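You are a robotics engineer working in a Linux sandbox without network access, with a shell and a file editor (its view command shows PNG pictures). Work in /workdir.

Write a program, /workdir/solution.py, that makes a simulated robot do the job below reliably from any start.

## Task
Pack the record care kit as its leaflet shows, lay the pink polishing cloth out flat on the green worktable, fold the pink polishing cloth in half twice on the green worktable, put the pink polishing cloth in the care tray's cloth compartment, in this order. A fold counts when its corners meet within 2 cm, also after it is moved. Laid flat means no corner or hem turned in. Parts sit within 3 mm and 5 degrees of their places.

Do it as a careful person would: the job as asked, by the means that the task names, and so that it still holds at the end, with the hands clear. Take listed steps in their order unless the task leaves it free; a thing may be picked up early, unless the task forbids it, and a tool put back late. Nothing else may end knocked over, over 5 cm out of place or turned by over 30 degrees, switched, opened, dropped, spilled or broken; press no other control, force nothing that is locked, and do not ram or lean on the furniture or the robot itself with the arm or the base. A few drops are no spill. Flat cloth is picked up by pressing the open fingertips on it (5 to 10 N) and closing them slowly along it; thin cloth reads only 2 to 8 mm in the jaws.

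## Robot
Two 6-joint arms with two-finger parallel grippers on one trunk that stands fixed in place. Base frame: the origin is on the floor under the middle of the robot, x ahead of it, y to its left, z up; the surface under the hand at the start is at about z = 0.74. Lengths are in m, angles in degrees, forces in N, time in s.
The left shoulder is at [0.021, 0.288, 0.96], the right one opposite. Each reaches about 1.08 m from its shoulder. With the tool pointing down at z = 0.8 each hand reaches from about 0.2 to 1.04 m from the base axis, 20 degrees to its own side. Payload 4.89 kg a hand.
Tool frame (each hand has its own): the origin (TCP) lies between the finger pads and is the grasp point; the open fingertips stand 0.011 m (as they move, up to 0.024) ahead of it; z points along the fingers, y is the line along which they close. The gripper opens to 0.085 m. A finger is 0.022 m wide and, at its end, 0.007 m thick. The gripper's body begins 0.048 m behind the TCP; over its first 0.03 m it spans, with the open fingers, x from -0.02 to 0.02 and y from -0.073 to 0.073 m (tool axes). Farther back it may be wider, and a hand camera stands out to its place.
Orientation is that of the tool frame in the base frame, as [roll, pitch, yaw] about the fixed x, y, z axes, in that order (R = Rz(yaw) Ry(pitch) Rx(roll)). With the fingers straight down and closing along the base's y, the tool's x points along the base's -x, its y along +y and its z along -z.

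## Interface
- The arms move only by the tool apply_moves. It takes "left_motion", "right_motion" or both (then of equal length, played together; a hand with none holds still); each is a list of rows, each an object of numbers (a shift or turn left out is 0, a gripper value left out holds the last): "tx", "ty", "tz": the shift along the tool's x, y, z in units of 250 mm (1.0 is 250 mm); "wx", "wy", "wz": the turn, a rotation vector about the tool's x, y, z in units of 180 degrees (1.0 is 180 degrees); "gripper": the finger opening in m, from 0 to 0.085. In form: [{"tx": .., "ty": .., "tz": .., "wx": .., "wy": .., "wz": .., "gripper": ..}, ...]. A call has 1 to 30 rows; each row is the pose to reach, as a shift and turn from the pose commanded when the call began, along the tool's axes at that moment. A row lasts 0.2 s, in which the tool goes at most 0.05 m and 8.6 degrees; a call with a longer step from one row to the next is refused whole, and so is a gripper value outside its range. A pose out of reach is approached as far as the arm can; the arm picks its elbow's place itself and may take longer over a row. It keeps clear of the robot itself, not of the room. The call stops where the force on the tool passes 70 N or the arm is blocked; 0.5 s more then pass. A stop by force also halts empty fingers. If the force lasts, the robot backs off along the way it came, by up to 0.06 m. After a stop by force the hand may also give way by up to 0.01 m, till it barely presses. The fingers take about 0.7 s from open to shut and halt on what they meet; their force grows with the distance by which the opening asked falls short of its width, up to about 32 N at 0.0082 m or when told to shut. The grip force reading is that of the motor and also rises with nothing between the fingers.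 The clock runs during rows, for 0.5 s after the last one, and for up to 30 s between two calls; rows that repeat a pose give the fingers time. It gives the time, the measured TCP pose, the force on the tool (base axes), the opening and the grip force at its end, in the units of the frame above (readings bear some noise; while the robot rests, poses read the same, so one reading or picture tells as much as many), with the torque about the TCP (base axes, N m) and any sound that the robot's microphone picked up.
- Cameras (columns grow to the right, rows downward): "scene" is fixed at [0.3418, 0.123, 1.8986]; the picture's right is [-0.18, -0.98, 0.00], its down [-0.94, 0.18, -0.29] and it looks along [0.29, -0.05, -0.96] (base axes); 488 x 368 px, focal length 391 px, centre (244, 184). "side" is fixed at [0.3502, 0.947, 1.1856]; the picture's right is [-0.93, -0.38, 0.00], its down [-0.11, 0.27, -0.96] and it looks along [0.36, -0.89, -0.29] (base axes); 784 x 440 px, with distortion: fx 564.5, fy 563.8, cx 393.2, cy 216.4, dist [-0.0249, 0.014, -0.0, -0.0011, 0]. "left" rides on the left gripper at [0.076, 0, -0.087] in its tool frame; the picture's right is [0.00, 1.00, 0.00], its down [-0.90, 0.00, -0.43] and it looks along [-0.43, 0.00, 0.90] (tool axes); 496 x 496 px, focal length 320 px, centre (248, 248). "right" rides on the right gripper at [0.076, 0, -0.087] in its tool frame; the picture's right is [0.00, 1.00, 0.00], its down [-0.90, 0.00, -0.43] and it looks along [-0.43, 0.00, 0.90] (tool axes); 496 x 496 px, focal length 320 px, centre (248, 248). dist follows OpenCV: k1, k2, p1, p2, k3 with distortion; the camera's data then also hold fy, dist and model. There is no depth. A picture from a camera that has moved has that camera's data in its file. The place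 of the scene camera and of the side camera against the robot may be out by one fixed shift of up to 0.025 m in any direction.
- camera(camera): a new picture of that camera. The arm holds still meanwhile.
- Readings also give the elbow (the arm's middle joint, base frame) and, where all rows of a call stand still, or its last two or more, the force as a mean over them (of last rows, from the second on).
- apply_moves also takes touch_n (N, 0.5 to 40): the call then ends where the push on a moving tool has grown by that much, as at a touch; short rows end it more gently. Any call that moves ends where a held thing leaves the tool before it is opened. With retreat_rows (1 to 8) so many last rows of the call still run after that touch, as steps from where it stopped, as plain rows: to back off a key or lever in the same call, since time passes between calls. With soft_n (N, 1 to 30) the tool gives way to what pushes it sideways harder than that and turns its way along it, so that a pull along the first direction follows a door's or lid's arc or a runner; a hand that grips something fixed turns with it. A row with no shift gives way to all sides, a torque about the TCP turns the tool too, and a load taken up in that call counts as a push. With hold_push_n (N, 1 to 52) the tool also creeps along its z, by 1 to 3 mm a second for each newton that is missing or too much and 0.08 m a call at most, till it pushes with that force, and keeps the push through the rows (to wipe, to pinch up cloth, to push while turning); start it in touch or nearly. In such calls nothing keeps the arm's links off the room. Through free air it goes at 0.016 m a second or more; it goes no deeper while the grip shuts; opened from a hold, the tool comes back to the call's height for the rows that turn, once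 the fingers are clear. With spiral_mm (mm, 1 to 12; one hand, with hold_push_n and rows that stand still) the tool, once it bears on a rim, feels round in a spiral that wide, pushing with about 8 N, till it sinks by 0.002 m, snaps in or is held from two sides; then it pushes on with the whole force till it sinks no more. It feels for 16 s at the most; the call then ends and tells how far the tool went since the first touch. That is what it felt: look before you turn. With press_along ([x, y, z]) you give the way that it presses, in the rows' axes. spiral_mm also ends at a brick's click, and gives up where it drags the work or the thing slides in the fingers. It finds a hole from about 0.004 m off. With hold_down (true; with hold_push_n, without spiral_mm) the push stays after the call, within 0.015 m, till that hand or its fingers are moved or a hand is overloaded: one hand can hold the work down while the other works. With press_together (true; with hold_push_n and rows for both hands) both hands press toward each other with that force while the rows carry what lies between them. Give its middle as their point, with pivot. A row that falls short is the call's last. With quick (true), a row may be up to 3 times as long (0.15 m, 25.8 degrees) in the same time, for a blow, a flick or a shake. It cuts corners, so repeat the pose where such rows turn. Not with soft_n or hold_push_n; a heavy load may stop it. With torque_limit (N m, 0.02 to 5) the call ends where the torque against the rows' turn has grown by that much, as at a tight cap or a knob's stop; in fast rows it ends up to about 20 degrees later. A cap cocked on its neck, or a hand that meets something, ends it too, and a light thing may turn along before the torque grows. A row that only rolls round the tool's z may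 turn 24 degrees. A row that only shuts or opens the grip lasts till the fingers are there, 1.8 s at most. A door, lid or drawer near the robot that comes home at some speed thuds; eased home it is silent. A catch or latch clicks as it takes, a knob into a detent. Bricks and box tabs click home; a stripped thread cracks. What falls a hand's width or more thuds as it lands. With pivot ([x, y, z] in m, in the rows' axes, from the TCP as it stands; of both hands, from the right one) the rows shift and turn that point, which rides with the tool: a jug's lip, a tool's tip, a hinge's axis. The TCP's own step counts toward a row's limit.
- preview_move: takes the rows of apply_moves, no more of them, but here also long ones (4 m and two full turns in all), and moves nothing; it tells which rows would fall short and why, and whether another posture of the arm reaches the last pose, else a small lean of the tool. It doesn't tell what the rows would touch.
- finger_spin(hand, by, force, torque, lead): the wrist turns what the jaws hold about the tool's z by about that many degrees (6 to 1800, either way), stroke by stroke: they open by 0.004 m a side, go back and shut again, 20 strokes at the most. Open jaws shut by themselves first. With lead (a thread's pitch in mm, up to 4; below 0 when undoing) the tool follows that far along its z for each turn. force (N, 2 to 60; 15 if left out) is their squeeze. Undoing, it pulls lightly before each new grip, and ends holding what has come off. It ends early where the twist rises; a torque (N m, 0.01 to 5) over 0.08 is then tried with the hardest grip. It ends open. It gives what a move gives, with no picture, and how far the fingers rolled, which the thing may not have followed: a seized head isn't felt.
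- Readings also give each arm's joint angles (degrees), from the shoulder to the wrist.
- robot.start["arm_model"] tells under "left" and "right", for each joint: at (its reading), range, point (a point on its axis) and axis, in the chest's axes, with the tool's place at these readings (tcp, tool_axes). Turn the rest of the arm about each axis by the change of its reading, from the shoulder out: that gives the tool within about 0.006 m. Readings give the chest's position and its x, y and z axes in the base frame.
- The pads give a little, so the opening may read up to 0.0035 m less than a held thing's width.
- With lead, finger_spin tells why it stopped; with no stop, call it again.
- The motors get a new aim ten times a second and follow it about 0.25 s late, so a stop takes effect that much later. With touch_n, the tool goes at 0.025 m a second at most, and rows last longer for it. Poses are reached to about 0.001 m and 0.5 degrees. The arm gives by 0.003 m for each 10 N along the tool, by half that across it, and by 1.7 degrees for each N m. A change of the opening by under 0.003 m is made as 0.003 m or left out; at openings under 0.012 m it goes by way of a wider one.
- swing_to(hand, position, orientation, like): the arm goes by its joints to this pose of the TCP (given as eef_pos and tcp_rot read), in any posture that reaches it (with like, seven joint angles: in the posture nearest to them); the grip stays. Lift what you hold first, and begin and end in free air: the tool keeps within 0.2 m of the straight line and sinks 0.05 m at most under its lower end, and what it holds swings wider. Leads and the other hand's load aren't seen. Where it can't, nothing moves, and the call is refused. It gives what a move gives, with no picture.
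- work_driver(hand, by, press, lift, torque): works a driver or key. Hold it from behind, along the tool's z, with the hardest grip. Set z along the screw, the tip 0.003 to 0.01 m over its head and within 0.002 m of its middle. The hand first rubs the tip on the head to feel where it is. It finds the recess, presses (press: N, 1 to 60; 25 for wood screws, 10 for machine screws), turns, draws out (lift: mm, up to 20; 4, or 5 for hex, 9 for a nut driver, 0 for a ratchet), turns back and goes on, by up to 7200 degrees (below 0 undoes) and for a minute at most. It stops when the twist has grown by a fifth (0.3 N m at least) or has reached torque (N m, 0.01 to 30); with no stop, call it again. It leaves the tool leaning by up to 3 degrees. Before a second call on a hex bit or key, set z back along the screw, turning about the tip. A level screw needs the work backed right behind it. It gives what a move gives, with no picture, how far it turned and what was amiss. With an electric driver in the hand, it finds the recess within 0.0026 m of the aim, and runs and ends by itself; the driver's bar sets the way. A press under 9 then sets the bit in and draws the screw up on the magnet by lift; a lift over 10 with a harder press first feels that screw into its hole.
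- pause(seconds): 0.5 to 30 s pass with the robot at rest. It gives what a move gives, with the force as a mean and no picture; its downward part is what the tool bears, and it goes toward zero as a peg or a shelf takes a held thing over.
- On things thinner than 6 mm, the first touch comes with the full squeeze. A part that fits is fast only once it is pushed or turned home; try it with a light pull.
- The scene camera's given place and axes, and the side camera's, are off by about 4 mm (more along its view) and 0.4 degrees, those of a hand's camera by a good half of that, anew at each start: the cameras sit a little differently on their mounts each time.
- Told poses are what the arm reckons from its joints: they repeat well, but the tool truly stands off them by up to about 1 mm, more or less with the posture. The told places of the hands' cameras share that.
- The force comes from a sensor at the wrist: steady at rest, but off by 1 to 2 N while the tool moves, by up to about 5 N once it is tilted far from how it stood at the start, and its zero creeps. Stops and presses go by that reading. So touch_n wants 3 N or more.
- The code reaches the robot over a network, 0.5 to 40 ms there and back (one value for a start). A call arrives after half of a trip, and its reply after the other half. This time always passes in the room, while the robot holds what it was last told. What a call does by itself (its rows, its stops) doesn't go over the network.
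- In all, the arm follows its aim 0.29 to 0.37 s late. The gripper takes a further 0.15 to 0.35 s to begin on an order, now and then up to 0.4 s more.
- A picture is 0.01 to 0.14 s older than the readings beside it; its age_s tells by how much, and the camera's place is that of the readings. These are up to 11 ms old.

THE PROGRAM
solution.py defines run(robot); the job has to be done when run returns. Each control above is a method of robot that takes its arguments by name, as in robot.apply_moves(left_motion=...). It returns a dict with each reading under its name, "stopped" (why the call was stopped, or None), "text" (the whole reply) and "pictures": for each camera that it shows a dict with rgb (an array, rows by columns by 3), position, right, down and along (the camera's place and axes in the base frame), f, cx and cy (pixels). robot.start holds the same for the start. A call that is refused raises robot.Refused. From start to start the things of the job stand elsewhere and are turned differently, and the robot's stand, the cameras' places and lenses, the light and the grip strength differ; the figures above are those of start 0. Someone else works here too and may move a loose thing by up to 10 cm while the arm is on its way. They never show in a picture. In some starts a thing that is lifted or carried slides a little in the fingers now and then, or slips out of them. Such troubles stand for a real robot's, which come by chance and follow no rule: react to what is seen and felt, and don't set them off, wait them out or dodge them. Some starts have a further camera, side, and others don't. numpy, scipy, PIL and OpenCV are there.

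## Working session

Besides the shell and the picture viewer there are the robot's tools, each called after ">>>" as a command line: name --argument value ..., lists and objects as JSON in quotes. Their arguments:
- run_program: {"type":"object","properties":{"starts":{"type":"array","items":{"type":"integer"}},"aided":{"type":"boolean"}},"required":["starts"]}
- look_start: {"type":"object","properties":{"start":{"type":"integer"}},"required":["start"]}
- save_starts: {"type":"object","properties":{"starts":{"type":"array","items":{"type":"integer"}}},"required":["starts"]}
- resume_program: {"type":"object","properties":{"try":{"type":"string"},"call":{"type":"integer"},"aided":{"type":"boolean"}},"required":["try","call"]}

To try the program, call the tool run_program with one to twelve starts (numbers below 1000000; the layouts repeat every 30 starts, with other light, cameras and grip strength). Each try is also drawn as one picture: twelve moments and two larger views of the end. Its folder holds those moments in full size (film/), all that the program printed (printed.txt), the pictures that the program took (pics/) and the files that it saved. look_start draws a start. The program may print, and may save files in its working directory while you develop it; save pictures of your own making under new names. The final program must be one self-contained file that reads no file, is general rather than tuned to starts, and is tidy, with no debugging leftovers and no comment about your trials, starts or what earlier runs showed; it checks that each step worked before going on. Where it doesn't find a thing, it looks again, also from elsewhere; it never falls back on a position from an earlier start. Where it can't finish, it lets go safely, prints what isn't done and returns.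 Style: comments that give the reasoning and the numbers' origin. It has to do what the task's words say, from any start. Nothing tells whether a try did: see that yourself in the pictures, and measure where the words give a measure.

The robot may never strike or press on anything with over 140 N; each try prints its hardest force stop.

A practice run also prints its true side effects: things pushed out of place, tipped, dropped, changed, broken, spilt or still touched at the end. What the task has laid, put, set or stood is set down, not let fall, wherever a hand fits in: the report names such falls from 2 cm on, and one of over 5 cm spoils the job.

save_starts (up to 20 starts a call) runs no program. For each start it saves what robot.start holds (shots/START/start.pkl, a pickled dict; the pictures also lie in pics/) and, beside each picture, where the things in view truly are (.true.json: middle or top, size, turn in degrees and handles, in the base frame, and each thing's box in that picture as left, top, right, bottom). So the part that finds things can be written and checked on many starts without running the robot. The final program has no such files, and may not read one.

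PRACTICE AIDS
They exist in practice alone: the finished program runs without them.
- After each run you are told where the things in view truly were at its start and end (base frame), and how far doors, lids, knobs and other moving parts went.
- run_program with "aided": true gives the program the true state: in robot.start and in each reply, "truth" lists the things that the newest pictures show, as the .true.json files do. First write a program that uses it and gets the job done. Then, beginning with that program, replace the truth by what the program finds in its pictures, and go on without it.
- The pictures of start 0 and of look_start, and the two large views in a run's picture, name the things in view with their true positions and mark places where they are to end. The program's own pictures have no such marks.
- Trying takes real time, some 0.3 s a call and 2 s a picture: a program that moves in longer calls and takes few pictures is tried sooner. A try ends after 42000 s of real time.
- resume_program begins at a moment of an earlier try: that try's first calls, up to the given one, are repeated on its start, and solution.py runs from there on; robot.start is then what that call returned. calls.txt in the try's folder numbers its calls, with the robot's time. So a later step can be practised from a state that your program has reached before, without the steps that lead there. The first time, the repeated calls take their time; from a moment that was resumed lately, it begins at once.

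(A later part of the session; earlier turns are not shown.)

```bash
cd /workdir; wc -l src/*.py; cat src/66_fold.py
```

```text
    94 src/00_head.py
   151 src/10_arms.py
    55 src/18_colour.py
   157 src/20_view.py
    36 src/25_kit.py
   124 src/30_shape.py
    30 src/32_parts.py
    32 src/40_fit.py
    94 src/42_tray.py
   185 src/44_search.py
   163 src/50_bench.py
   358 src/55_pack.py
   137 src/60_outline.py
   261 src/62_hands.py
   228 src/64_flatten.py
   198 src/66_fold.py
    34 src/90_run.py
  2337 total
# ------------------------------------------------------------------------------------------------
# Folding and stowing the cloth
# ------------------------------------------------------------------------------------------------

FOLD_OPENINGS = (0.046, 0.054, 0.040)   # narrower jaws raise no pleat, much wider ones a flat-topped one
STRIP_HEADING = 15                      # nearer to straight ahead, the two wrists would meet
HALF_HANG = 0.113                       # how far half the cloth hangs below the fingertips, less the pleat
LEAD = 30                               # the hands' lean into the way they go as they lay a fold down
CORNER_PINCHES = {"left": ((0.018, 0.070), (0.022, 0.078)), "right": ((0.021, 0.076), (0.025, 0.084))}
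OVER = dict(yaw=45, lean=35, back=0.030, inside=0.018, height=0.025, arc=0.075)
END_PINCHES = ((0.021, 0.076), (0.026, 0.085))
STOW_REACH = 0.070                      # the held corners end this far along the compartment's diagonal
FOLD_TRIES = 5


def lies_folded(cloth, length):
    """Whether the outline is that of a neat fold, half the cloth's side wide and that long.

    A fold's bulge and the blur add some 5 mm to each span; layers that miss each other add their offset.
    """
    excess = cloth.spans() - [CLOTH_SIDE / 2, length]
    return (excess.min() > -0.015 and excess.max() < 0.018 and cloth.sides().min() > CLOTH_SIDE / 2 - 0.018
            and cloth.area > 0.9 * length * CLOTH_SIDE / 2)


class Folder(Flattener):
    """Folds the flat cloth twice and lays it into the tray."""

    def lay_doubled(self, heading, new_heading, way, end, drag):
        """Lift the cloth by the two ends of the fold to be, turn it, and lay it down with that fold at `end`.

        Its halves hang alike, so their corners meet without being aimed at. They flare by some 25 mm, which
        the lean and the drag take out of the half that comes to lie underneath.
        """
        tips = np.array([self.tip(hand)[:2] for hand in HANDS])
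        middle, start, tracks = tips.mean(0), end - (HALF_HANG + drag) * way, {}
        for hand, side in SIDES.items():
            tracks[hand] = []
            for share in np.linspace(0, 1, 6):
                turn = share * (new_heading - heading)
                point = middle + share * (start - middle) + side[1] * dist(*tips) / 2 * toward(heading + turn)
                tracks[hand].append(self.reaching(hand, level(point, TABLE_Z + HALF_HANG + 0.022),
                                                  self.yaw(hand) + turn, self.lean(hand) + share * LEAD * way))
        self.place = end - 0.06 * way
        if self.arms.move(step=0.03, settle=2, **tracks):
            self.drape(HANDS, way, trailing(HALF_HANG, drag), LEAD)

    def fold_once(self, cloth):
        """Double the cloth from the middles of its side hems, into a strip that points at the robot."""
        outs = {hand: cloth.axis(side) for hand, side in SIDES.items()}
        heading, way = bearing(outs["left"]), toward(STRIP_HEADING - 90)
        points = {hand: cloth.edge(out) - 0.010 * out for hand, out in outs.items()}
        if self.take(**{hand: self.pinches(hand, heading, [(points[hand], opening) for opening in FOLD_OPENINGS])
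                        for hand in HANDS}):
            self.lay_doubled(heading, STRIP_HEADING, way, self.spot + 0.08 * way - 0.01 * left_of(way), drag=0.075)
        self.let_go(*HANDS)

    def corner_in_view(self, hand, expected, out):
        """The corner that points that way as the hand sees it now, or its expected place if none shows near it."""
        cloth = Outline.find(self.bench.look(hand), TABLE_Z + 0.003)
        points = cloth.points[cloth.real & (dist(cloth.points, expected) < 0.04)] if cloth else []
        tip = points[(points @ out).argmax()] if len(points) > 30 else expected
        return tip if dist(tip, expected) < 0.03 else expected

    def take_end(self, cloth, along):
        """Take the strip's far end astride its corners: first the loose pair on the left, then the folded one.

        A pinch from above is sure only of the layer that it touches, but one astride a corner gathers all.
        """
        outs = {hand: unit(along + side[1] * left_of(along)) for hand, side in SIDES.items()}

        def astride(hand, tip):
            return self.pinches(hand, bearing(-outs[hand]),
                                [(tip - depth * outs[hand], opening) for depth, opening in CORNER_PINCHES[hand]])

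        pinches = astride("right", cloth.tip(outs["right"]))
        if not pinches or not self.take(left=astride("left", cloth.tip(outs["left"]))):
            return False
        # The left hand leans off to leave the wrists room. Its pinch has drawn the end toward itself.
        self.arms.move(left=with_tip(level(self.tip("left"), TABLE_Z + 0.008), self.yaw("left"), 24 * left_of(along)))
        if not self.arms.travel(grip={"right": pinches[0].opening},
                                right=shifted(pinches[0].frame, level(-0.02 * left_of(along), 0.09))):
            return False
        tip = self.corner_in_view("right", cloth.tip(outs["right"]), outs["right"])
        return self.grasp(right=astride("right", tip) or pinches)

    def fold_twice(self, cloth):
        """Carry the strip's far end over onto its near end."""
        along = cloth.axis(AHEAD)
        across = left_of(along)
        if self.take_end(cloth, along):
            tracks = {}
            for hand, side in SIDES.items():
                start, yaw, inward = self.tip(hand), self.yaw(hand), -side[1] * across
                goal = level(cloth.tip(-along - inward) + OVER["back"] * along + OVER["inside"] * inward,
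                             TABLE_Z + OVER["height"])
                tracks[hand] = [
                    self.reaching(hand, start + (goal - start) * (1 - np.cos(angle)) / 2 + OVER["arc"] * np.sin(angle) * UP,
                                  yaw + side[1] * OVER["yaw"] * angle / np.pi,
                                  -14 * inward - OVER["lean"] * angle / np.pi * along)
                    for angle in np.linspace(0, np.pi, 9)[1:]]
            self.place = cloth.middle - CLOTH_SIDE / 4 * along
            if self.arms.move(step=0.02, **{hand: track[:6] for hand, track in tracks.items()}):
                self.midway()
                self.arms.move(step=0.02, settle=2, **{hand: track[6:] for hand, track in tracks.items()})
                self.midway()
                self.arms.set_grip(left=0.045, right=0.045)
        self.let_go(*HANDS)

    def midway(self):
        pass

    def plan_stowing(self, tip, out):
        """A hand, its pinches, its yaw and its turn, and the way along which it lays the cloth into the tray."""
        ways = sorted(toward(bearing(self.bench.tray[:2, 0]) + 45 + 90 * np.arange(4)).T, key=lambda way: -way @ out)
        for hand, way in itertools.product(("right", "left"), ways):
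            turn, end = wrap(bearing(way) - bearing(out)), self.bay + STOW_REACH * way
            for yaw in self.yaws_for(hand, tip, bearing(-out), end, turn):
                pinches = self.pinches(hand, yaw, [(tip - depth * out, opening) for depth, opening in END_PINCHES])
                if pinches and self.is_clear(hand, with_tip(level(end, POCKET_FLOOR + 0.008), yaw + turn), 0.045):
                    return hand, pinches, yaw, turn, way
        return None

    @property
    def bay(self):
        return apply(self.bench.tray, [CLOTH_BAY[0], 0, 0])[:2]

    def stow(self, cloth):
        """Take the folded cloth astride its four loose corners, which can't part then, and lay it into the tray."""
        out = unit(cloth.axis(LEFT) - cloth.axis(AHEAD))
        tip = cloth.tip(out)
        plan = self.plan_stowing(tip, out)
        if plan is None:
            return
        hand, pinches, yaw, turn, way = plan
        if self.take(**{hand: pinches}):
            # The corners rise on an arc about the far corner, so that the layers don't slide on one another.
            path = [self.reaching(hand, level(tip - back * out, TABLE_Z + z), yaw)
                    for back, z in ((0.03, 0.06), (0.08, 0.14), (0.10, 0.23), (0.10, 0.29))]
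            start = self.bay + (STOW_REACH - 0.19) * way
            # Hanging 0.165 m below the fingertips, the cloth has to pass the tall bottle.
            path += [self.reaching(hand, level(start, z), yaw + turn) for z in (TABLE_Z + 0.29, POCKET_FLOOR + 0.19)]
            if (self.arms.move(step=0.03, settle=2, **{hand: path})
                    and self.drape([hand], way, trailing(0.165, 0.025, low=0.008), ground=POCKET_FLOOR)):
                self.unpinch([hand], 0.045)
                self.let_go(hand)
                self.press_flat(hand, self.bay + (STOW_REACH - 0.015) * way)
                self.place = self.bay
                return
        self.let_go(hand)

    def press_flat(self, hand, point):
        """Press down the pleat that the pinch has left standing; it holds the corners apart."""
        over = with_tip(level(point, POCKET_FLOOR + 0.009), self.yaw(hand))
        if (self.arms.move(grip={hand: 0.0}, settle=4, **{hand: shifted(over, 0.055 * UP)})
                and self.arms.move(step=0.015, settle=1, **{hand: over})):
            self.arms.play({hand: [self.arms.aim[hand]] * 8}, hold_push_n=LIGHT_PRESS)
        self.lift([hand], 0.05)

    def fold(self, cloth):
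        """Fold the flat cloth twice; returns its outline, or None if a fold isn't neat."""
        for step, length, z in ((self.fold_once, CLOTH_SIDE, 0.002), (self.fold_twice, CLOTH_SIDE / 2, 0.004)):
            before = cloth.area
            for _ in range(3):
                step(cloth)
                cloth = self.see((0.34, 0.42, 0.48), TABLE_Z + z)
                if cloth.area < 0.95 * before:      # else the hands missed it, and it lies as it did
                    break
            if not lies_folded(cloth, length):
                return None
        return cloth

    def put_away(self, cloth):
        """Stow the folded cloth, and tell whether it then lies in its compartment, still folded."""
        for _ in range(3):
            self.bench.track_tray([self.view_of(self.bench.tray[:2, 3], 0.36)])
            self.stow(cloth)
            cloth = self.see((0.30, 0.40), POCKET_FLOOR + 0.004)
            if self.ground_at(cloth.middle) > TABLE_Z:
                break
            cloth = Outline.find(cloth.view, TABLE_Z + 0.004)
            if not lies_folded(cloth, CLOTH_SIDE / 2):
                return False
        self.bench.track_tray([self.view_of(self.bench.tray[:2, 3], 0.36)])
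        points = apply(inverse(self.bench.tray), np.insert(cloth.points, 2, 0, axis=1)) - [CLOTH_BAY[0], 0, 0]
        # Laying it down leaves a wave or two in it, so its outline is less even than on the table.
        return outside(CLOTH_BAY[1], points).max() < 0.002 and abs(cloth.spans() - CLOTH_SIDE / 2).max() < 0.027

    def finish(self):
        """Lay flat, fold and stow; whatever goes amiss on the way, the cloth is laid flat again."""
        self.survey()
        for _ in range(FOLD_TRIES):
            cloth = self.fold(self.lay_flat())
            if cloth and self.put_away(cloth):
                return
        raise GiveUp("the cloth does not lie neatly folded in its compartment")
```

```bash
cd /workdir; cat src/62_hands.py; cat src/90_run.py; cat dev/c0.py dev/c5.py; cat dev/build.sh
```

```text
# ------------------------------------------------------------------------------------------------
# Handling cloth
# ------------------------------------------------------------------------------------------------

AHEAD, LEFT = np.eye(2)
SIDES = {"left": LEFT, "right": -LEFT}
ASIDE = {"left": tool([0.42, 0.62, 1.02]), "right": tool([0.45, -0.30, 1.02])}
LIGHT_PRESS = 7.0                   # the middle of what the job's notes give for a pinch
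CLOSING_STEP = 0.012
GIVE = 0.00038                      # per newton: the arm's 0.3 mm, and a little for pads and cloth
FULL_STRETCH = 0.98                 # beyond this the elbow is so straight that moves fall short

# A way to take the cloth: the tool's pose with its fingertips on the ground, and the opening it starts from.
Pinch = collections.namedtuple("Pinch", "frame opening")


def level(vector, z=0.0):
    return np.array([*vector[:2], z])


def tip_of(frame):
    return apply(frame, [0, 0, fingertip(0.0)])


def with_tip(point, yaw=0.0, lean=(0.0, 0.0)):
    """Like tool(), but with the shut fingertips at the point."""
    frame = tool(np.zeros(3), yaw, lean)
    return shifted(frame, point - tip_of(frame))


def pinch_at(point, yaw, opening, lean, ground):
    rotation = tool(np.zeros(3), yaw, lean)[:3, :3]
    rise = abs(rotation[2, :2]) @ [0.011, opening / 2 + 0.007]
    return Pinch(pose(level(point, ground + rise) - rotation[:, 2] * fingertip(opening), rotation), opening)


def trailing(length, drag, low=0.006):
    """Marks for laying down a cloth that hangs that far, and dragging it on by that much.

    A cloth dragged over the ground sags so that it spans about 1 - height^2 of its length. On that
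    parabola it stays taut: its lower edge trails instead of being tucked under, and it doesn't arch.
    """
    return [(low + (length - low) * height, (length + drag - 0.012) * (1 - height ** 2))
            for height in np.linspace(1, 0, 11)] + [(low, length + drag)]


class ClothHands:
    """Looks at the cloth, takes it, lays it and lets it go."""

    def __init__(self, bench):
        self.bench, self.arms = bench, bench.arms
        self.plan = Plan((0.15, -0.30), (1.15, 0.80), 0.005)
        self.bare = None            # the cells of the plan where nothing but the cloth lies on the table
        self.far_x = None           # where the shelf begins
        self.spot = None            # the middle of the place where the cloth is laid out
        self.place = None           # where it was last seen or laid

    def rise(self):
        # An arm that is folded up close to the trunk only comes free forward.
        for ahead in (0.0, 0.06):
            low = {hand: at_height(shifted(frame, level(ahead * AHEAD)), SAFE_Z)
                   for hand, frame in self.arms.aim.items() if frame[2, 3] < SAFE_Z - 0.005}
            if low:
                self.arms.move(**low)

    def aside(self, hand):
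        """Out of the other hand's way and view. If that one bars the way, it goes first."""
        for mover in (hand, OTHER[hand], hand):
            if dist(self.arms.aim[hand][:3, 3], ASIDE[hand][:3, 3]) > 0.05:
                self.arms.travel(**{mover: ASIDE[mover]})

    def view_of(self, point, height, stances=(("right", 0), ("right", -115), ("left", 0), ("left", 90))):
        """A view from above by the first hand and yaw that reach; the right camera is the calibrated one."""
        for hand, yaw in stances:
            frame = overlook(point, height, yaw)
            if self.arms.stretch(hand, frame) < FULL_STRETCH:
                break
        self.rise()
        self.aside(OTHER[hand])
        self.arms.travel(grip={hand: WIDE_OPEN}, **{hand: frame})
        return self.bench.look(hand)

    def survey(self):
        """Map the bare table left of the tray, and choose a spot with room that both hands reach."""
        bare = np.zeros(self.plan.shape, bool)
        for point in ((0.55, 0.10), (0.70, 0.25), (0.66, 0.46)):
            view = self.view_of(point, 0.46, [("left", 90)])
            image, seen = self.plan.straighten(view, np.maximum(view.odds("table"), pink_in(view)), TABLE_Z)
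            bare |= seen & (image > 0.5)
            cloth = Outline.find(view)
            self.place = cloth.middle if cloth else self.place
        self.bare = ndimage.binary_opening(ndimage.binary_fill_holes(ndimage.binary_closing(bare, iterations=2)),
                                           iterations=3)
        if not self.bare.any():
            raise GiveUp("no bare table was found for the cloth")
        # The shelf overhangs the table's far edge by 50 mm.
        self.far_x = self.plan.points[self.bare][:, 0].max() - 0.06
        free = self.bare & (self.plan.points[..., 0] < self.far_x - 0.03)
        for part, frame in self.bench.places().items():
            # A hand's camera sticks out by 0.1 m, low enough to meet a bottle.
            free &= dist(self.plan.points, part.middle(frame)[:2]) > part.radius + 0.07 * (part.height > 0.05)
        room = ndimage.distance_transform_cdt(np.pad(free, 1))[1:-1, 1:-1] * self.plan.cell
        # 50 mm all round the flat cloth is enough. Of such places the one toward the right arm is taken.
        merit = 10 * np.minimum(room, CLOTH_SIDE / 2 + 0.05) - dist(self.plan.points, [0.58, 0.0])
        self.spot = self.plan.place(np.unravel_index(merit.argmax(), merit.shape))

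    def see(self, heights=(0.40, 0.44, 0.48), z=TABLE_Z + 0.002):
        """The cloth's whole outline. If it isn't where it was, the table is searched."""
        aims = [self.spot + shift for shift in ([0, 0], [0.15, 0.2], [-0.1, 0.2], [0, -0.3], [0, -0.6])]
        for aim in aims if self.place is None else [self.place] + aims:
            for height in heights:
                aim = np.array([np.clip(aim[0], 0.42, min(self.far_x - 0.12, 0.86)), aim[1]])
                cloth = Outline.find(self.view_of(aim, height), z)
                if cloth is None:
                    break
                aim = self.place = cloth.middle
                if cloth.real.all():
                    break
            if cloth is not None:
                return cloth
        raise GiveUp("the cloth was not found")

    def ground_at(self, point):
        """The height of what lies under the cloth there."""
        if outside(TRAY_SIZE, apply(inverse(self.bench.tray), level(point))) < 0:
            return POCKET_FLOOR
        return TABLE_Z if self.plan.read(self.bare, point) > 0.5 else BOARD_Z

    def is_clear(self, hand, frame, opening):
        """Whether the arm reaches this pose, and the hand there is clear of all but the table and the cloth."""
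        points = apply(frame, hand_points(opening)) + 0.005 * UP
        low = points[points[:, 2] < BOARD_Z, :2]
        return (self.arms.stretch(hand, frame) < FULL_STRETCH and dist(frame[:2, 3], self.arms.axis[hand]) > 0.29
                and all(self.plan.read(self.bare, point) > 0.5 for point in low[::5])
                and points[:, 0].max() < self.far_x and self.bench.clearance(points) > 0.003)

    def pinches(self, hand, yaw, ways, roll=(0.0, 0.0), ground=TABLE_Z):
        """A pinch for each (point, opening), leaning along the pads if reach or room ask for it; or None."""
        for lean in (0, 8, -8, 16, -16, 24, -24):
            pinches = [pinch_at(point, yaw, opening, roll + lean * toward(yaw), ground) for point, opening in ways]
            if all(self.is_clear(hand, *pinch) for pinch in pinches):
                return pinches
        return None

    def reaching(self, hand, point, yaw, lean=(0.0, 0.0)):
        """The pose with the fingertips at the point, leaning toward the arm's shoulder as far as its reach needs."""
        for angle in range(0, 42, 2):
            frame = with_tip(point, yaw, lean + angle * unit(self.arms.axis[hand] - point[:2]))
            if self.arms.stretch(hand, frame) < FULL_STRETCH - 0.01:
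                break
        return frame

    def yaws_for(self, hand, point, yaw, goal, turn):
        """Those of the jaws' two like yaws from which the wrist can go on to the goal, turning that much."""
        slack, slack_later = self.arms.slack_yaw(hand, point), self.arms.slack_yaw(hand, goal)
        options = slack + wrap(yaw + np.array([0, 180]) - slack)
        return [option for option in options
                if max(abs(option - slack), abs(option + turn - slack_later)) < WRIST_RANGE - 10]

    def tip(self, hand):
        return tip_of(self.arms.aim[hand])

    def yaw(self, hand):
        return self.arms.split(hand, self.arms.aim[hand])[1]

    def lean(self, hand):
        return -left_of(np.degrees(self.arms.split(hand, self.arms.aim[hand])[0][:2]))

    def holds(self, *hands):
        """Empty jaws shut to 0.4 mm or less; cloth keeps them 0.7 mm apart or more."""
        return all(0.0006 < self.arms.gap(hand) < 0.012 for hand in hands)

    def approach(self, **pinches):
        """Bring the hands over these pinches; a hand that has none makes way."""
        self.rise()
        if len(pinches) == 1:
            self.aside(OTHER[next(iter(pinches))])
        else:
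            # A hand that is over the cloth makes way first, so that the two come in from their own sides.
            self.arms.travel(**{hand: shifted(pinches[hand].frame, level(0.08 * SIDES[hand], 0.16)) for hand in HANDS})
        return self.arms.travel(grip={hand: pinch.opening for hand, pinch in pinches.items()},
                                **{hand: shifted(pinch.frame, 0.10 * UP) for hand, pinch in pinches.items()})

    def set_down(self, **pinches):
        """Lower the open fingertips till they all but touch."""
        def above(hand, height):
            return shifted(pinches[hand].frame, height * UP)

        return (self.arms.move(grip={hand: pinch.opening for hand, pinch in pinches.items()}, settle=2,
                               **{hand: above(hand, 0.03) for hand in pinches})
                and self.arms.play({hand: [above(hand, height) for height in (0.015, 0.006, 0.003, 0.003)]
                                    for hand in pinches}))

    def lift(self, hands, height):
        return self.arms.move(settle=1, **{hand: shifted(self.arms.pose(hand), height * UP) for hand in hands})

    def press(self, hands, force):
        """Bear down steadily, by aiming as much lower as the arm gives. hold_push_n hunts at such forces."""
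        for _ in range(3):
            missing = {hand: force - self.arms.force(hand)[2] for hand in hands}
            if max(map(abs, missing.values())) > 2.0:
                self.arms.play({hand: [shifted(self.arms.aim[hand], -GIVE * missing[hand] * UP)] * 3
                                for hand in hands}, sprung=True)

    def close(self, hands):
        """Press with the open fingertips, and close them in steps."""
        # Cloth that slides from under a finger ends the call, so it is taken up again where it stopped.
        for _ in range(3):
            count = max(5, round(max(map(self.arms.gap, hands)) / CLOSING_STEP))
            steps = {hand: [None] * 3 + [gap * (gap > 0.012) for gap in np.linspace(self.arms.gap(hand), 0, count + 1)[1:]]
                     for hand in hands}
            self.arms.play({hand: [self.arms.aim[hand]] * (3 + count) for hand in hands}, steps, hold_push_n=LIGHT_PRESS)
            if not self.arms.reply["stopped"]:
                break
        # Friction on the table may stall the fingers; they finish as the hand comes off it.
        self.lift(hands, 0.010)

    def grasp(self, **choices):
        """Each hand tries its list of pinches till it has cloth; tell whether all then have."""
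        for pinches in zip(*choices.values()):
            empty = {hand: pinch for hand, pinch in zip(choices, pinches) if not self.holds(hand)}
            if self.set_down(**empty):
                self.close(empty)
            if self.holds(*choices):
                return True
        return False

    def take(self, **choices):
        return (all(choices.values()) and self.approach(**{hand: pinches[0] for hand, pinches in choices.items()})
                and self.grasp(**choices))

    def drape(self, hands, way, marks, lean=0.0, ground=TABLE_Z, **pace):
        """Lower what hangs from the hands while they move that way, so that it lies out behind them.

        The marks give the fingertips' height over the ground and the way they have gone by then.
        A hand that is lower than the other stays that much lower.
        """
        tracks, top = {}, max(self.tip(hand)[2] for hand in hands)
        for hand in hands:
            start, yaw = self.tip(hand) + (ground - top) * UP, self.yaw(hand)
            splay = left_of(way) * (self.lean(hand) @ left_of(way))
            tracks[hand] = [self.reaching(hand, start + level(way * run, height), yaw, splay + lean * way)
                            for height, run in marks]
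        return self.arms.move(**{"step": 0.035, **pace}, **tracks) and self.holds(*hands)

    def unpinch(self, hands, opening):
        """Open the fingers while they press, which draws the pinched pleat flat again."""
        openings = [None] * 3 + list(np.linspace(0.016, opening, 4))
        self.arms.play({hand: [backed_off(self.arms.aim[hand], fingertip(gap or 0.0) - fingertip(0.0)) for gap in openings]
                        for hand in hands}, {hand: openings for hand in hands}, hold_push_n=4.0)

    def let_go(self, *hands):
        """Open close over the ground, and draw the fingers out along their length."""
        for _ in range(4):
            heights = {hand: self.tip(hand)[2] - self.ground_at(self.tip(hand)[:2]) for hand in hands if self.holds(hand)}
            high = {hand: shifted(self.arms.aim[hand], (0.015 - height) * UP) for hand, height in heights.items() if height > 0.028}
            if high:
                self.arms.move(step=0.025, **high)
        self.arms.set_grip(**{hand: max(self.arms.gap(hand), 0.022) for hand in hands})
        self.arms.move(step=0.025, **{hand: backed_off(self.arms.aim[hand], 0.05) for hand in hands})

# ------------------------------------------------------------------------------------------------
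# The job
# ------------------------------------------------------------------------------------------------

def stand_clear(packer, folder):
    """Set down whatever is held, and take both hands up."""
    if packer.part is not None and packer.holding():
        try:
            packer.set_down()
        except GiveUp:
            # With no free place for it, the part goes down where the hand is.
            packer.arms.move(right=at_height(packer.arms.aim["right"], TABLE_Z), step=0.005, options={"touch_n": 4})
            packer.let_go(packer.width + RELEASE)
    holding = [hand for hand in HANDS if folder.holds(hand)]
    if holding and folder.bare is not None:
        folder.let_go(*holding)
    folder.rise()


def run(robot):
    bench = Bench(robot)
    packer, folder = Packer(bench), Folder(bench)
    undone = ["packing the kit", "laying the cloth flat, folding it and stowing it"]
    try:
        bench.take_stock()
        packer.pack_all()
        undone.pop(0)
        folder.finish()
        undone = ["the last check of the kit"]
        packer.pack_all()
        print("The kit is packed, and the cloth lies folded twice in its compartment.")
    except (GiveUp, robot.Refused) as trouble:
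        print(f"Stopped, because {trouble}. Not done: {'; '.join(undone)}.")
    stand_clear(packer, folder)
def truth(tag):
    t = TRUTH.get('pink polishing cloth')
    if not t: return np.zeros((4, 3))
    C = np.array(t['own_corners']); d = lambda i, j: '%.0f' % (1000 * dist(C[i], C[j]))
    log('CLOTH', tag, *['%.0f,%.0f,%.0f' % tuple((c - [0, 0, TABLE_Z]) * 1000) for c in C], 'open', t['lies_open'], 'top %.0f' % (1000 * (t['top_z'] - TABLE_Z)), 'd', d(0, 1), d(1, 2), d(2, 3), d(3, 0), 'x', d(0, 2), d(1, 3)); LAST[:] = C; return C
LAST = np.zeros((4, 3))
def who(tip):
    d = dist(LAST[:, :2], tip); return '*%d' % d.argmin() if d.min() < 0.015 else '-'
_see = ClothHands.see
def see(self, *a, **k):
    o = _see(self, *a, **k); C = truth('see'); q = o.quad()
    log('  OUT sides', (dist(q, np.roll(q, -1, 0)) * 1000).round(), 'span', (1000 * o.spans()).round(), 'area %.3f' % (o.area / CLOTH_SIDE ** 2), 'FLAT' * bool(lies_flat(o)), o.real.all(), *['%.0f,%.0f:%.2f%s' % (*c.tip * 1000, c.chance, who(c.tip)) for c in sorted(o.corners(), key=lambda c: -c.chance)[:5]])
    return o
ClothHands.see = see
_lg = ClothHands.let_go
def lg(self, *hands, **kw):
    SPY[0].camera('scene'); truth('letgo'); _lg(self, *hands, **kw)
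ClothHands.let_go = lg
_dr = ClothHands.drape
def dr(self, hands, *a, **kw):
    SPY[0].camera('side' if 'side' in SPY[0].start.get('pictures', {'side': 1}) else 'scene'); truth('hanging')
    log('  GRIP', *['%s:%s/%.0f' % (h[0], dist(LAST, self.tip(h)).argmin(), 1000 * dist(LAST, self.tip(h)).min()) for h in hands], '%.0f' % (1000 * dist(*map(self.tip, HANDS))), a[0])
    return _dr(self, hands, *a, **kw)
ClothHands.drape = dr
_pi = ClothHands.close
def pi(self, hands):
    g = {h: self.arms.gap(h) for h in hands}; _pi(self, hands)
    if SPY[0].tag.startswith('fold_twice'): SPY[0].camera('left'); truth('taken')
    log('  PINCH', *['%s %.0f,%.0f g%.0f lean%.0f -> %.1f;' % (h[0], *self.tip(h)[:2] * 1000, g[h] * 1000, np.hypot(*self.lean(h)), 1000 * self.arms.gap(h)) for h in hands])
ClothHands.close = pi
_su = ClothHands.survey
def su(self):
    _su(self); log('SPOT', self.spot, self.far_x, TRUTH.get('green worktable', {}).get('top'))
ClothHands.survey = su
trace(Flattener, 'smooth', 'spread', 'pull', 'draw', 'lay_flat', enter=True); trace(Folder, 'fold_once', 'fold_twice', 'stow', 'put_away', enter=True); trace(ClothHands, 'take', 'drape')

def prepare(robot):
    """Stock, the two parts left of the board, survey."""
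    r = Spy(robot); SPY.append(r); bench = Bench(r)
    bench.take_stock(); _pickle.dump((bench.mount, bench.tray), open('mount.pkl', 'wb'))
    if not _os.environ.get('NOPACK'):
        packer = Packer(bench)
        for part in [p for p in KIT if TN[p.name].startswith(('silver', 'blue'))]:
            for k in range(1, 5):
                if part not in bench.packed and (part not in bench.loose or part.middle(bench.loose[part])[1] > bench.tray[1, 3] + 0.12 or k > 1): packer.pack(part, k)
    f = Folder(bench); f.survey(); return r, f
def variant(n, salt=0):
    import zlib
    return zlib.crc32(repr((salt, SPY[0].start['pictures']['scene']['rgb'][::40, ::40].sum())).encode()) % n
def guarded(body):
    def run(robot):
        try: body(*prepare(robot)); log('DONE')
        except GiveUp as e: log('GIVEUP', e)
        except Exception:
            import traceback; log('CRASH', traceback.format_exc())
        SPY[0].camera('scene'); truth('end')
    return run
def cheat():
    """Corner chances and pairs from the truth."""
    def worth(self, c): return (1.0 if dist(LAST[:, :2], c.tip).min() < 0.009 else 0.3 if who(c.tip) != '-' else 0.05) * c.chance * 0.4 ** sum(dist(c.tip, p) < 0.04 for p in self.tried)
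    Flattener.worth = worth
    old = Flattener.pairs
    def pairs(self, cloth, corners):
        odd = lambda a, b: (dist(LAST[:, :2], a.tip).argmin() - dist(LAST[:, :2], b.tip).argmin()) % 2
        return sorted([(w * (1 if odd(a, b) else 0.05), a, b) for w, a, b in old(self, cloth, corners)], key=lambda e: -e[0])
    Flattener.pairs = pairs
LIMIT = [4800]
_see2 = ClothHands.see
def see2(self, *a, **k):
    if _time.time() - SPY[0].t0 > LIMIT[0] and SPY[0].tag.startswith('lay_flat'):
        _see2(self, *a, **k); raise GiveUp('dev time')
    return _see2(self, *a, **k)
ClothHands.see = see2
LIMIT[0] = 1500
def side(): SPY[0].camera('side' if 'side' in SPY[0].start.get('pictures', {'side': 1}) else 'scene')
def tips(self): return [(1000 * (self.tip(h) - TABLE_Z * UP)).round() for h in HANDS] + ['%.1f' % (1000 * self.arms.gap(h)) for h in HANDS]
_ft = Folder.fold_twice
def ft(self, *a):
    _ft(self, *a); LIMIT[0] = 0; side(); truth('before')
Folder.fold_twice = ft
def midway(self):
    SPY[0].camera('left'); side(); truth('laid'); log('  GAPS', *tips(self))
Folder.midway = midway
_cv = Folder.corner_in_view
def cv(self, *a):
    r = _cv(self, *a); log('  GAPS corner', (1000 * a[1]).round(), (1000 * r).round()); return r
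Folder.corner_in_view = cv
def body(r, f):
    top = tuple(round(x, 2) for x in TRUTH['green worktable']['top'][:2])
    OVER.update({(0.72, -0.18): dict(yaw=0, lean=35, back=0.040, inside=0.015), (0.77, -0.13): dict(yaw=45, lean=35), (0.72, -0.08): dict(yaw=45, lean=0, back=0.034),
                 (0.72, -0.13): dict(yaw=90, lean=30, back=0.020, inside=0.015), (0.67, -0.23): dict(yaw=(0, 45, 90)[variant(3)], lean=42, height=0.020)}[top])
    if top == (0.67, -0.23): OVER['back'] = {0: 0.036, 45: 0.027, 90: 0.018}[OVER['yaw']]
    log('VAR', OVER)
    f.survey = lambda: None
    f.finish()
run = guarded(body)
#!/bin/bash
cd /workdir; cat $(ls src/*.py | grep -v 90_run) dev/shim.py dev/trace.py "$@" > solution.py
```

```bash
cd /workdir; cat src/00_head.py src/10_arms.py; cat dev/mock2.py
```

```text
"""Pack the record care kit, lay the polishing cloth flat, fold it twice and stow it.

Lengths are in metres and angles in degrees; poses are 4 x 4 matrices in the base frame.
"""
import collections
import copy
import functools
import itertools

import cv2
import numpy as np
from scipy import ndimage, optimize
from scipy.spatial.transform import Rotation

HANDS = ("left", "right")
OTHER = {"left": "right", "right": "left"}
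UP = np.array([0.0, 0.0, 1.0])


class GiveUp(Exception):
    """A step cannot be finished; the message says what is left undone."""


# ------------------------------------------------------------------------------------------------
# Geometry
# ------------------------------------------------------------------------------------------------

def unit(vector):
    vector = np.asarray(vector, float)
    return vector / np.maximum(np.linalg.norm(vector, axis=-1, keepdims=True), 1e-12)


def dist(a, b):
    return np.linalg.norm(np.asarray(a) - np.asarray(b), axis=-1)


def wrap(angle, period=360.0):
    return (angle + period / 2) % period - period / 2


def bearing(vector):
    return np.degrees(np.arctan2(vector[1], vector[0]))


def toward(angle):
    """The level unit vector with that bearing, as (x, y)."""
    return np.array([np.cos(np.radians(angle)), np.sin(np.radians(angle))])


def spin(axis, angle):
    return Rotation.from_rotvec(unit(axis) * np.radians(angle)).as_matrix()


def angle_between(a, b):
    return np.degrees(np.arccos(np.clip(unit(a) @ unit(b), -1.0, 1.0)))


def swing(a, b):
    """The smallest rotation that takes direction a to direction b."""
    axis = np.cross(a, b)
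    return spin(axis if np.linalg.norm(axis) > 1e-9 else [1, 0, 0], angle_between(a, b))


def pose(position, rotation=np.eye(3)):
    result = np.eye(4)
    result[:3, :3], result[:3, 3] = rotation, position
    return result


def shifted(frame, shift):
    return pose(frame[:3, 3] + shift, frame[:3, :3])


def at_height(frame, z):
    return pose([*frame[:2, 3], z], frame[:3, :3])


def apply(frame, points):
    return np.asarray(points) @ frame[:3, :3].T + frame[:3, 3]


def inverse(frame):
    return pose(-frame[:3, :3].T @ frame[:3, 3], frame[:3, :3].T)


def nudged(frame, change):
    """The frame shifted by change[:3] and turned about its own origin by the vector change[3:]."""
    return pose(frame[:3, 3] + change[:3], Rotation.from_rotvec(change[3:]).as_matrix() @ frame[:3, :3])


def turn_between(a, b):
    return np.degrees(Rotation.from_matrix(a[:3, :3].T @ b[:3, :3]).magnitude())


# ------------------------------------------------------------------------------------------------
# Arms
# ------------------------------------------------------------------------------------------------

DOWN = np.diag([-1.0, 1.0, -1.0])   # fingers down, closing along y, camera on the robot's side
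WIDE_OPEN = 0.085
# Lengths read off arm_model. The wrist lies beside the plane of upper arm and forearm.
SHOULDER_Z, ARM_LENGTH, WRIST_OFFSET, WRIST_LINK, WRIST_TO_TCP = 0.96, 0.425 + 0.392, 0.133, 0.100, 0.242
WRIST_RANGE = 168.0                 # the last joint has +-175 degrees


def tool(position, yaw=0.0, lean=(0.0, 0.0)):
    """Fingers down, turned by yaw; lean is a level vector (degrees long) that the body tips toward."""
    return pose(position, spin([-lean[1], lean[0], 0], np.hypot(*lean)) @ spin(UP, yaw) @ DOWN)


def fingertip(opening):
    """How far the fingertips stand ahead of the TCP: 11 mm open, 24 mm shut, on a 57 mm link's arc."""
    link = 0.05715
    return 0.024 - link * (0.9957 - np.sqrt(1 - ((opening / 2 - 0.0053) / link) ** 2))


class Arms:
    """Moves the hands through base-frame poses. Rows count from the last commanded pose, so that is kept."""

    def __init__(self, robot):
        self.robot = robot
        self.reply = robot.start
        self.axis = {hand: np.array(robot.start["arm_model"][hand]["point"][0][:2]) for hand in HANDS}
        self.aim = {hand: self.pose(hand) for hand in HANDS}

    def pose(self, hand):
        rotation = Rotation.from_euler("xyz", self.reply[hand + "_tcp_rot"], degrees=True)
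        return pose(self.reply[hand + "_eef_pos"], rotation.as_matrix())

    def gap(self, hand):
        return self.reply[hand + "_finger_gap"]

    def force(self, hand):
        return np.array(self.reply[hand + "_ft_force"])

    def slack_yaw(self, hand, position):
        """The yaw at which the wrist's last joint is in the middle of its range there."""
        reach = np.asarray(position)[:2] - self.axis[hand]
        beside = np.degrees(np.arcsin(min(WRIST_OFFSET / np.linalg.norm(reach), 0.9)))
        return bearing(reach) + (beside if hand == "left" else -beside)

    def stretch(self, hand, frame):
        """The share of their joint length that upper arm and forearm have to span for this tool pose."""
        wrist = apply(frame, [0, 0, -WRIST_TO_TCP])
        radius = np.sqrt(max(dist(wrist[:2], self.axis[hand]) ** 2 - WRIST_OFFSET ** 2, 0))
        # The link before the wrist lies in the arm's plane, square to the tool.
        link = WRIST_LINK * unit([-frame[2, 2], frame[:2, 2] @ toward(self.slack_yaw(hand, wrist))])
        return dist([radius, wrist[2] - SHOULDER_Z], link) / ARM_LENGTH

    def split(self, hand, frame):
        """A tool pose's lean (a rotation vector) and its yaw, unwrapped into the wrist's range."""
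        lean = swing(UP, -frame[:3, 2])
        middle = self.slack_yaw(hand, frame[:3, 3])
        yaw = bearing(-(lean.T @ frame[:3, 0]))
        return Rotation.from_matrix(lean).as_rotvec(), middle + wrap(yaw - middle)

    def wrist_allows(self, hand, frame):
        return abs(self.split(hand, frame)[1] - self.slack_yaw(hand, frame[:3, 3])) < WRIST_RANGE

    def rows_needed(self, hand, start, goal, step, turn):
        (lean_a, yaw_a), (lean_b, yaw_b) = self.split(hand, start), self.split(hand, goal)
        sweep = np.degrees(dist(lean_a, lean_b)), abs(yaw_b - yaw_a)
        angle = np.hypot(*sweep) + 0.4 * min(sweep)
        return max(1, int(np.ceil(max(dist(start[:3, 3], goal[:3, 3]) / step, angle / turn))))

    def line(self, hand, start, goal, count):
        """Poses on the straight way to the goal; the yaw goes round the way that the wrist can."""
        (lean_a, yaw_a), (lean_b, yaw_b) = self.split(hand, start), self.split(hand, goal)
        return [pose(start[:3, 3] + s * (goal[:3, 3] - start[:3, 3]),
                     Rotation.from_rotvec(lean_a + s * (lean_b - lean_a)).as_matrix()
                     @ spin(UP, yaw_a + s * (yaw_b - yaw_a)) @ DOWN)
                for s in np.arange(1, count + 1) / count]

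    def route(self, goals, step=0.048, turn=8.2):
        """For each hand, poses through its list of goals; both hands reach each goal together."""
        goals = {hand: way if isinstance(way, list) else [way] for hand, way in goals.items()}
        tracks = {hand: [self.aim[hand]] for hand in goals}
        for leg in zip(*goals.values()):
            count = max(self.rows_needed(hand, tracks[hand][-1], goal, step, turn)
                        for hand, goal in zip(goals, leg))
            for hand, goal in zip(goals, leg):
                tracks[hand] += self.line(hand, tracks[hand][-1], goal, count)
        return {hand: track[1:] for hand, track in tracks.items()}

    def rows(self, hand, track, openings=None):
        rows = []
        for index, frame in enumerate(track):
            change = inverse(self.aim[hand]) @ frame
            values = [*change[:3, 3] / 0.25, *Rotation.from_matrix(change[:3, :3]).as_rotvec() / np.pi]
            rows.append(dict(zip(("tx", "ty", "tz", "wx", "wy", "wz"), map(float, values))))
            if openings is not None and openings[index] is not None:
                rows[-1]["gripper"] = float(np.clip(openings[index], 0.0, WIDE_OPEN))
        return rows

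    def play(self, tracks, grip=None, sprung=False, **options):
        """Run the tracks, a pose a row, and tell whether they were run to their end.

        grip gives a hand's opening: one value for all rows, or a list with one for each.
        With sprung the hands are meant to bear on something, and stay short of their poses.
        """
        count = len(next(iter(tracks.values())))
        openings = {hand: value if isinstance(value, list) else [value] * count
                    for hand, value in (grip or {}).items()}
        for first in range(0, count, 30):
            chunk = slice(first, first + 30)
            motions = {hand + "_motion": self.rows(hand, track[chunk], openings.get(hand, [None] * count)[chunk])
                       for hand, track in tracks.items()}
            self.reply = self.robot.apply_moves(**motions, **options)
            goals = {hand: track[chunk][-1] for hand, track in tracks.items()}
            if sprung and not self.reply["stopped"]:
                self.aim.update(goals)
                continue
            # A row that falls short ends the call without notice, so the poses are compared.
            arrived = not self.reply["stopped"] and all(
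                dist(self.pose(hand)[:3, 3], goal[:3, 3]) < 0.006 and turn_between(self.pose(hand), goal) < 3
                for hand, goal in goals.items())
            # The commanded pose is never told. Readings scatter round it by 0.5 mm, so after a plain
            # move it is put halfway between goal and reading, and errors die away instead of adding up.
            for hand, goal in goals.items():
                plain = arrived and "hold_push_n" not in options
                self.aim[hand] = self.line(hand, goal, self.pose(hand), 2)[0] if plain else self.pose(hand)
            if not arrived:
                return False
        return True

    def move(self, grip=None, step=0.048, turn=8.2, settle=0, options=None, **goals):
        """Straight moves through the given poses (left=..., right=...), then `settle` rows at rest."""
        tracks = {hand: track + track[-1:] * settle for hand, track in self.route(goals, step, turn).items()}
        return self.play(tracks, grip, **(options or {}))

    def travel(self, grip=None, **goals):
        """A brisk move through free air, with a row at rest so that a picture can follow."""
        return self.move(grip, step=0.075, turn=20.0, settle=1, options={"quick": True}, **goals)

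    def set_grip(self, **openings):
        return self.play({hand: [self.aim[hand]] for hand in openings}, openings)

    def can_reach(self, **goals):
        """Whether the hands would get through these poses, by the robot's own preview."""
        tracks = self.route(goals, step=0.25, turn=60.0)
        reply = self.robot.preview_move(**{hand + "_motion": self.rows(hand, track)
                                           for hand, track in tracks.items()})
        return not any("fall short" in key for key in reply)


"""Dry run of the cloth code on drawn pictures: python dev/mock2.py [start]"""
import sys,os,runpy,numpy as np,cv2
sys.path.insert(0,'/workdir/dev'); from mock import *
n=int(sys.argv[1]) if len(sys.argv)>1 else 0; r=Robot(n); T={t['name']:t for t in r.truth}; os.makedirs('/tmp/mock',exist_ok=True); os.chdir('/tmp/mock')
G=runpy.run_path('/workdir/solution.py'); G=G['run'].__globals__
tx,ty=T['green worktable']['top'][:2]; C=np.array(T['pink polishing cloth']['own_corners'])[:,:2]
d=G['unit'](C[2]-C[3]); l=G['left_of'](d); a=C[3]; b=C[2]
shape=[np.array([a,a+.07*d-.0*l-.05*l, (a+b)/2-.04*l, b-.05*d-.05*l, b, b-.05*d+.05*l,(a+b)/2+.16*l,a+.05*d+.07*l])]
def cam(s,camera):
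    p=dict(s.start['pictures'].get(camera,s.start['pictures']['scene']))
    if camera in s.p:
        R=s.R[camera]; p.update(position=s.p[camera]+R@[.076,0,-.087],right=R[:,1],down=R@[-.903,0,-.43],along=R@[-.43,0,.903])
        V=G['View'](p); im=np.zeros((496,496,3),'u1')+90
        P=V.on_plane(np.dstack(np.meshgrid(np.arange(496),np.arange(496))),.74)
        im[(P[...,0]>tx-.32)&(P[...,0]<tx+.27)&(abs(P[...,1]-ty)<.69)]=(117,136,114); im[(P[...,0]>tx-.29)&(P[...,0]<tx+.06)&(abs(P[...,1]-ty)<.2)]=(168,148,123)
        cv2.fillPoly(im,[V.project(np.insert(shape[0],2,.759 if shape[0][:,1].mean()<ty+.2 else .742,axis=1)).clip(-3000,3000).round().astype('i4')],(135,60,80)); p['rgb']=im
    return dict(pictures={camera:p},truth=s.truth,stopped=None,text='')
Robot.camera=cam
def ts(self): self.packed=list(G["KIT"]); self.tray=G['pose']([*T['record care tray']['centre'][:2],0],G['spin'](G['UP'],T['record care tray']['yaw']))
G['Bench'].take_stock=ts; G['Bench'].track_tray=lambda s,*a: True
sq=np.array([[-1,-1],[1,-1],[1,1],[-1,1.]])
def after(cls,name,f):
    g=getattr(cls,name)
    def h(self,*a,**k): x=g(self,*a,**k); shape[0]=f(self,*a); return x
    setattr(cls,name,h)
def pulled(s,c,*a):
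    a=s.landing; d=G['unit'](C[2]-a); l=G['left_of'](d); b=a+.25*d
    return np.array([a,a+.05*d-.05*l,b-.05*d-.05*l,b,b-.05*d+.05*l,(a+b)/2+.16*l,a+.05*d+.05*l])
F=G['Folder']; R=lambda a:G['spin'](G['UP'],a)[:2,:2].T; W=[0]
def wiped(s,*a): W[0]+=1; return s.spot+sq*([.118,.122] if W[0]<4 else .128)
after(F,'pull',pulled); after(F,'smooth',wiped); after(F,'spread',wiped); after(F,'fold_once',lambda s,*a:s.place+(sq*[.128,.064])@R(15)); after(F,'stow',lambda s,*a:s.place+sq*.064); after(F,'fold_twice',lambda s,*a:s.place+sq*.064@R(15))
ST=[]; MS=[]; HD=[1]; pl=G['Arms'].play
def play(self,tracks,*a,**k):
    for h,t in tracks.items():
        m=max(self.stretch(h,f) for f in t); ST.append(round(m,3))
        if m>.99: G['log']('OVERSTRETCH',h,m)
    if G['SPY'][0].tag.startswith('fold_twice'):
        from scipy.spatial import cKDTree
        n=len(next(iter(tracks.values()))); gr=(a[0] if a else k.get('grip')) or {}
        for i in range(n):
            P=[G['apply'](tracks[h][i] if h in tracks else self.aim[h],G['hand_points'](round(max(self.gap(h),gr[h] if isinstance(gr.get(h),float) else 0),3))) for h in ('left','right')]
            HD.append(cKDTree(P[0]).query(P[1])[0].min()); MS.extend(round(self.stretch(h,t[i]),2) for h,t in tracks.items())
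        G['log']('HD',round(min(HD[-n:]),3))
    return pl(self,tracks,*a,**k)
G['Arms'].play=play
os.environ['NOPACK']='1'; G['run'](r); print(n,'sim time',round(r.t),'max stretch',max(ST))
print('min stretch',min(MS),'least hand distance',round(min(HD),3))
```

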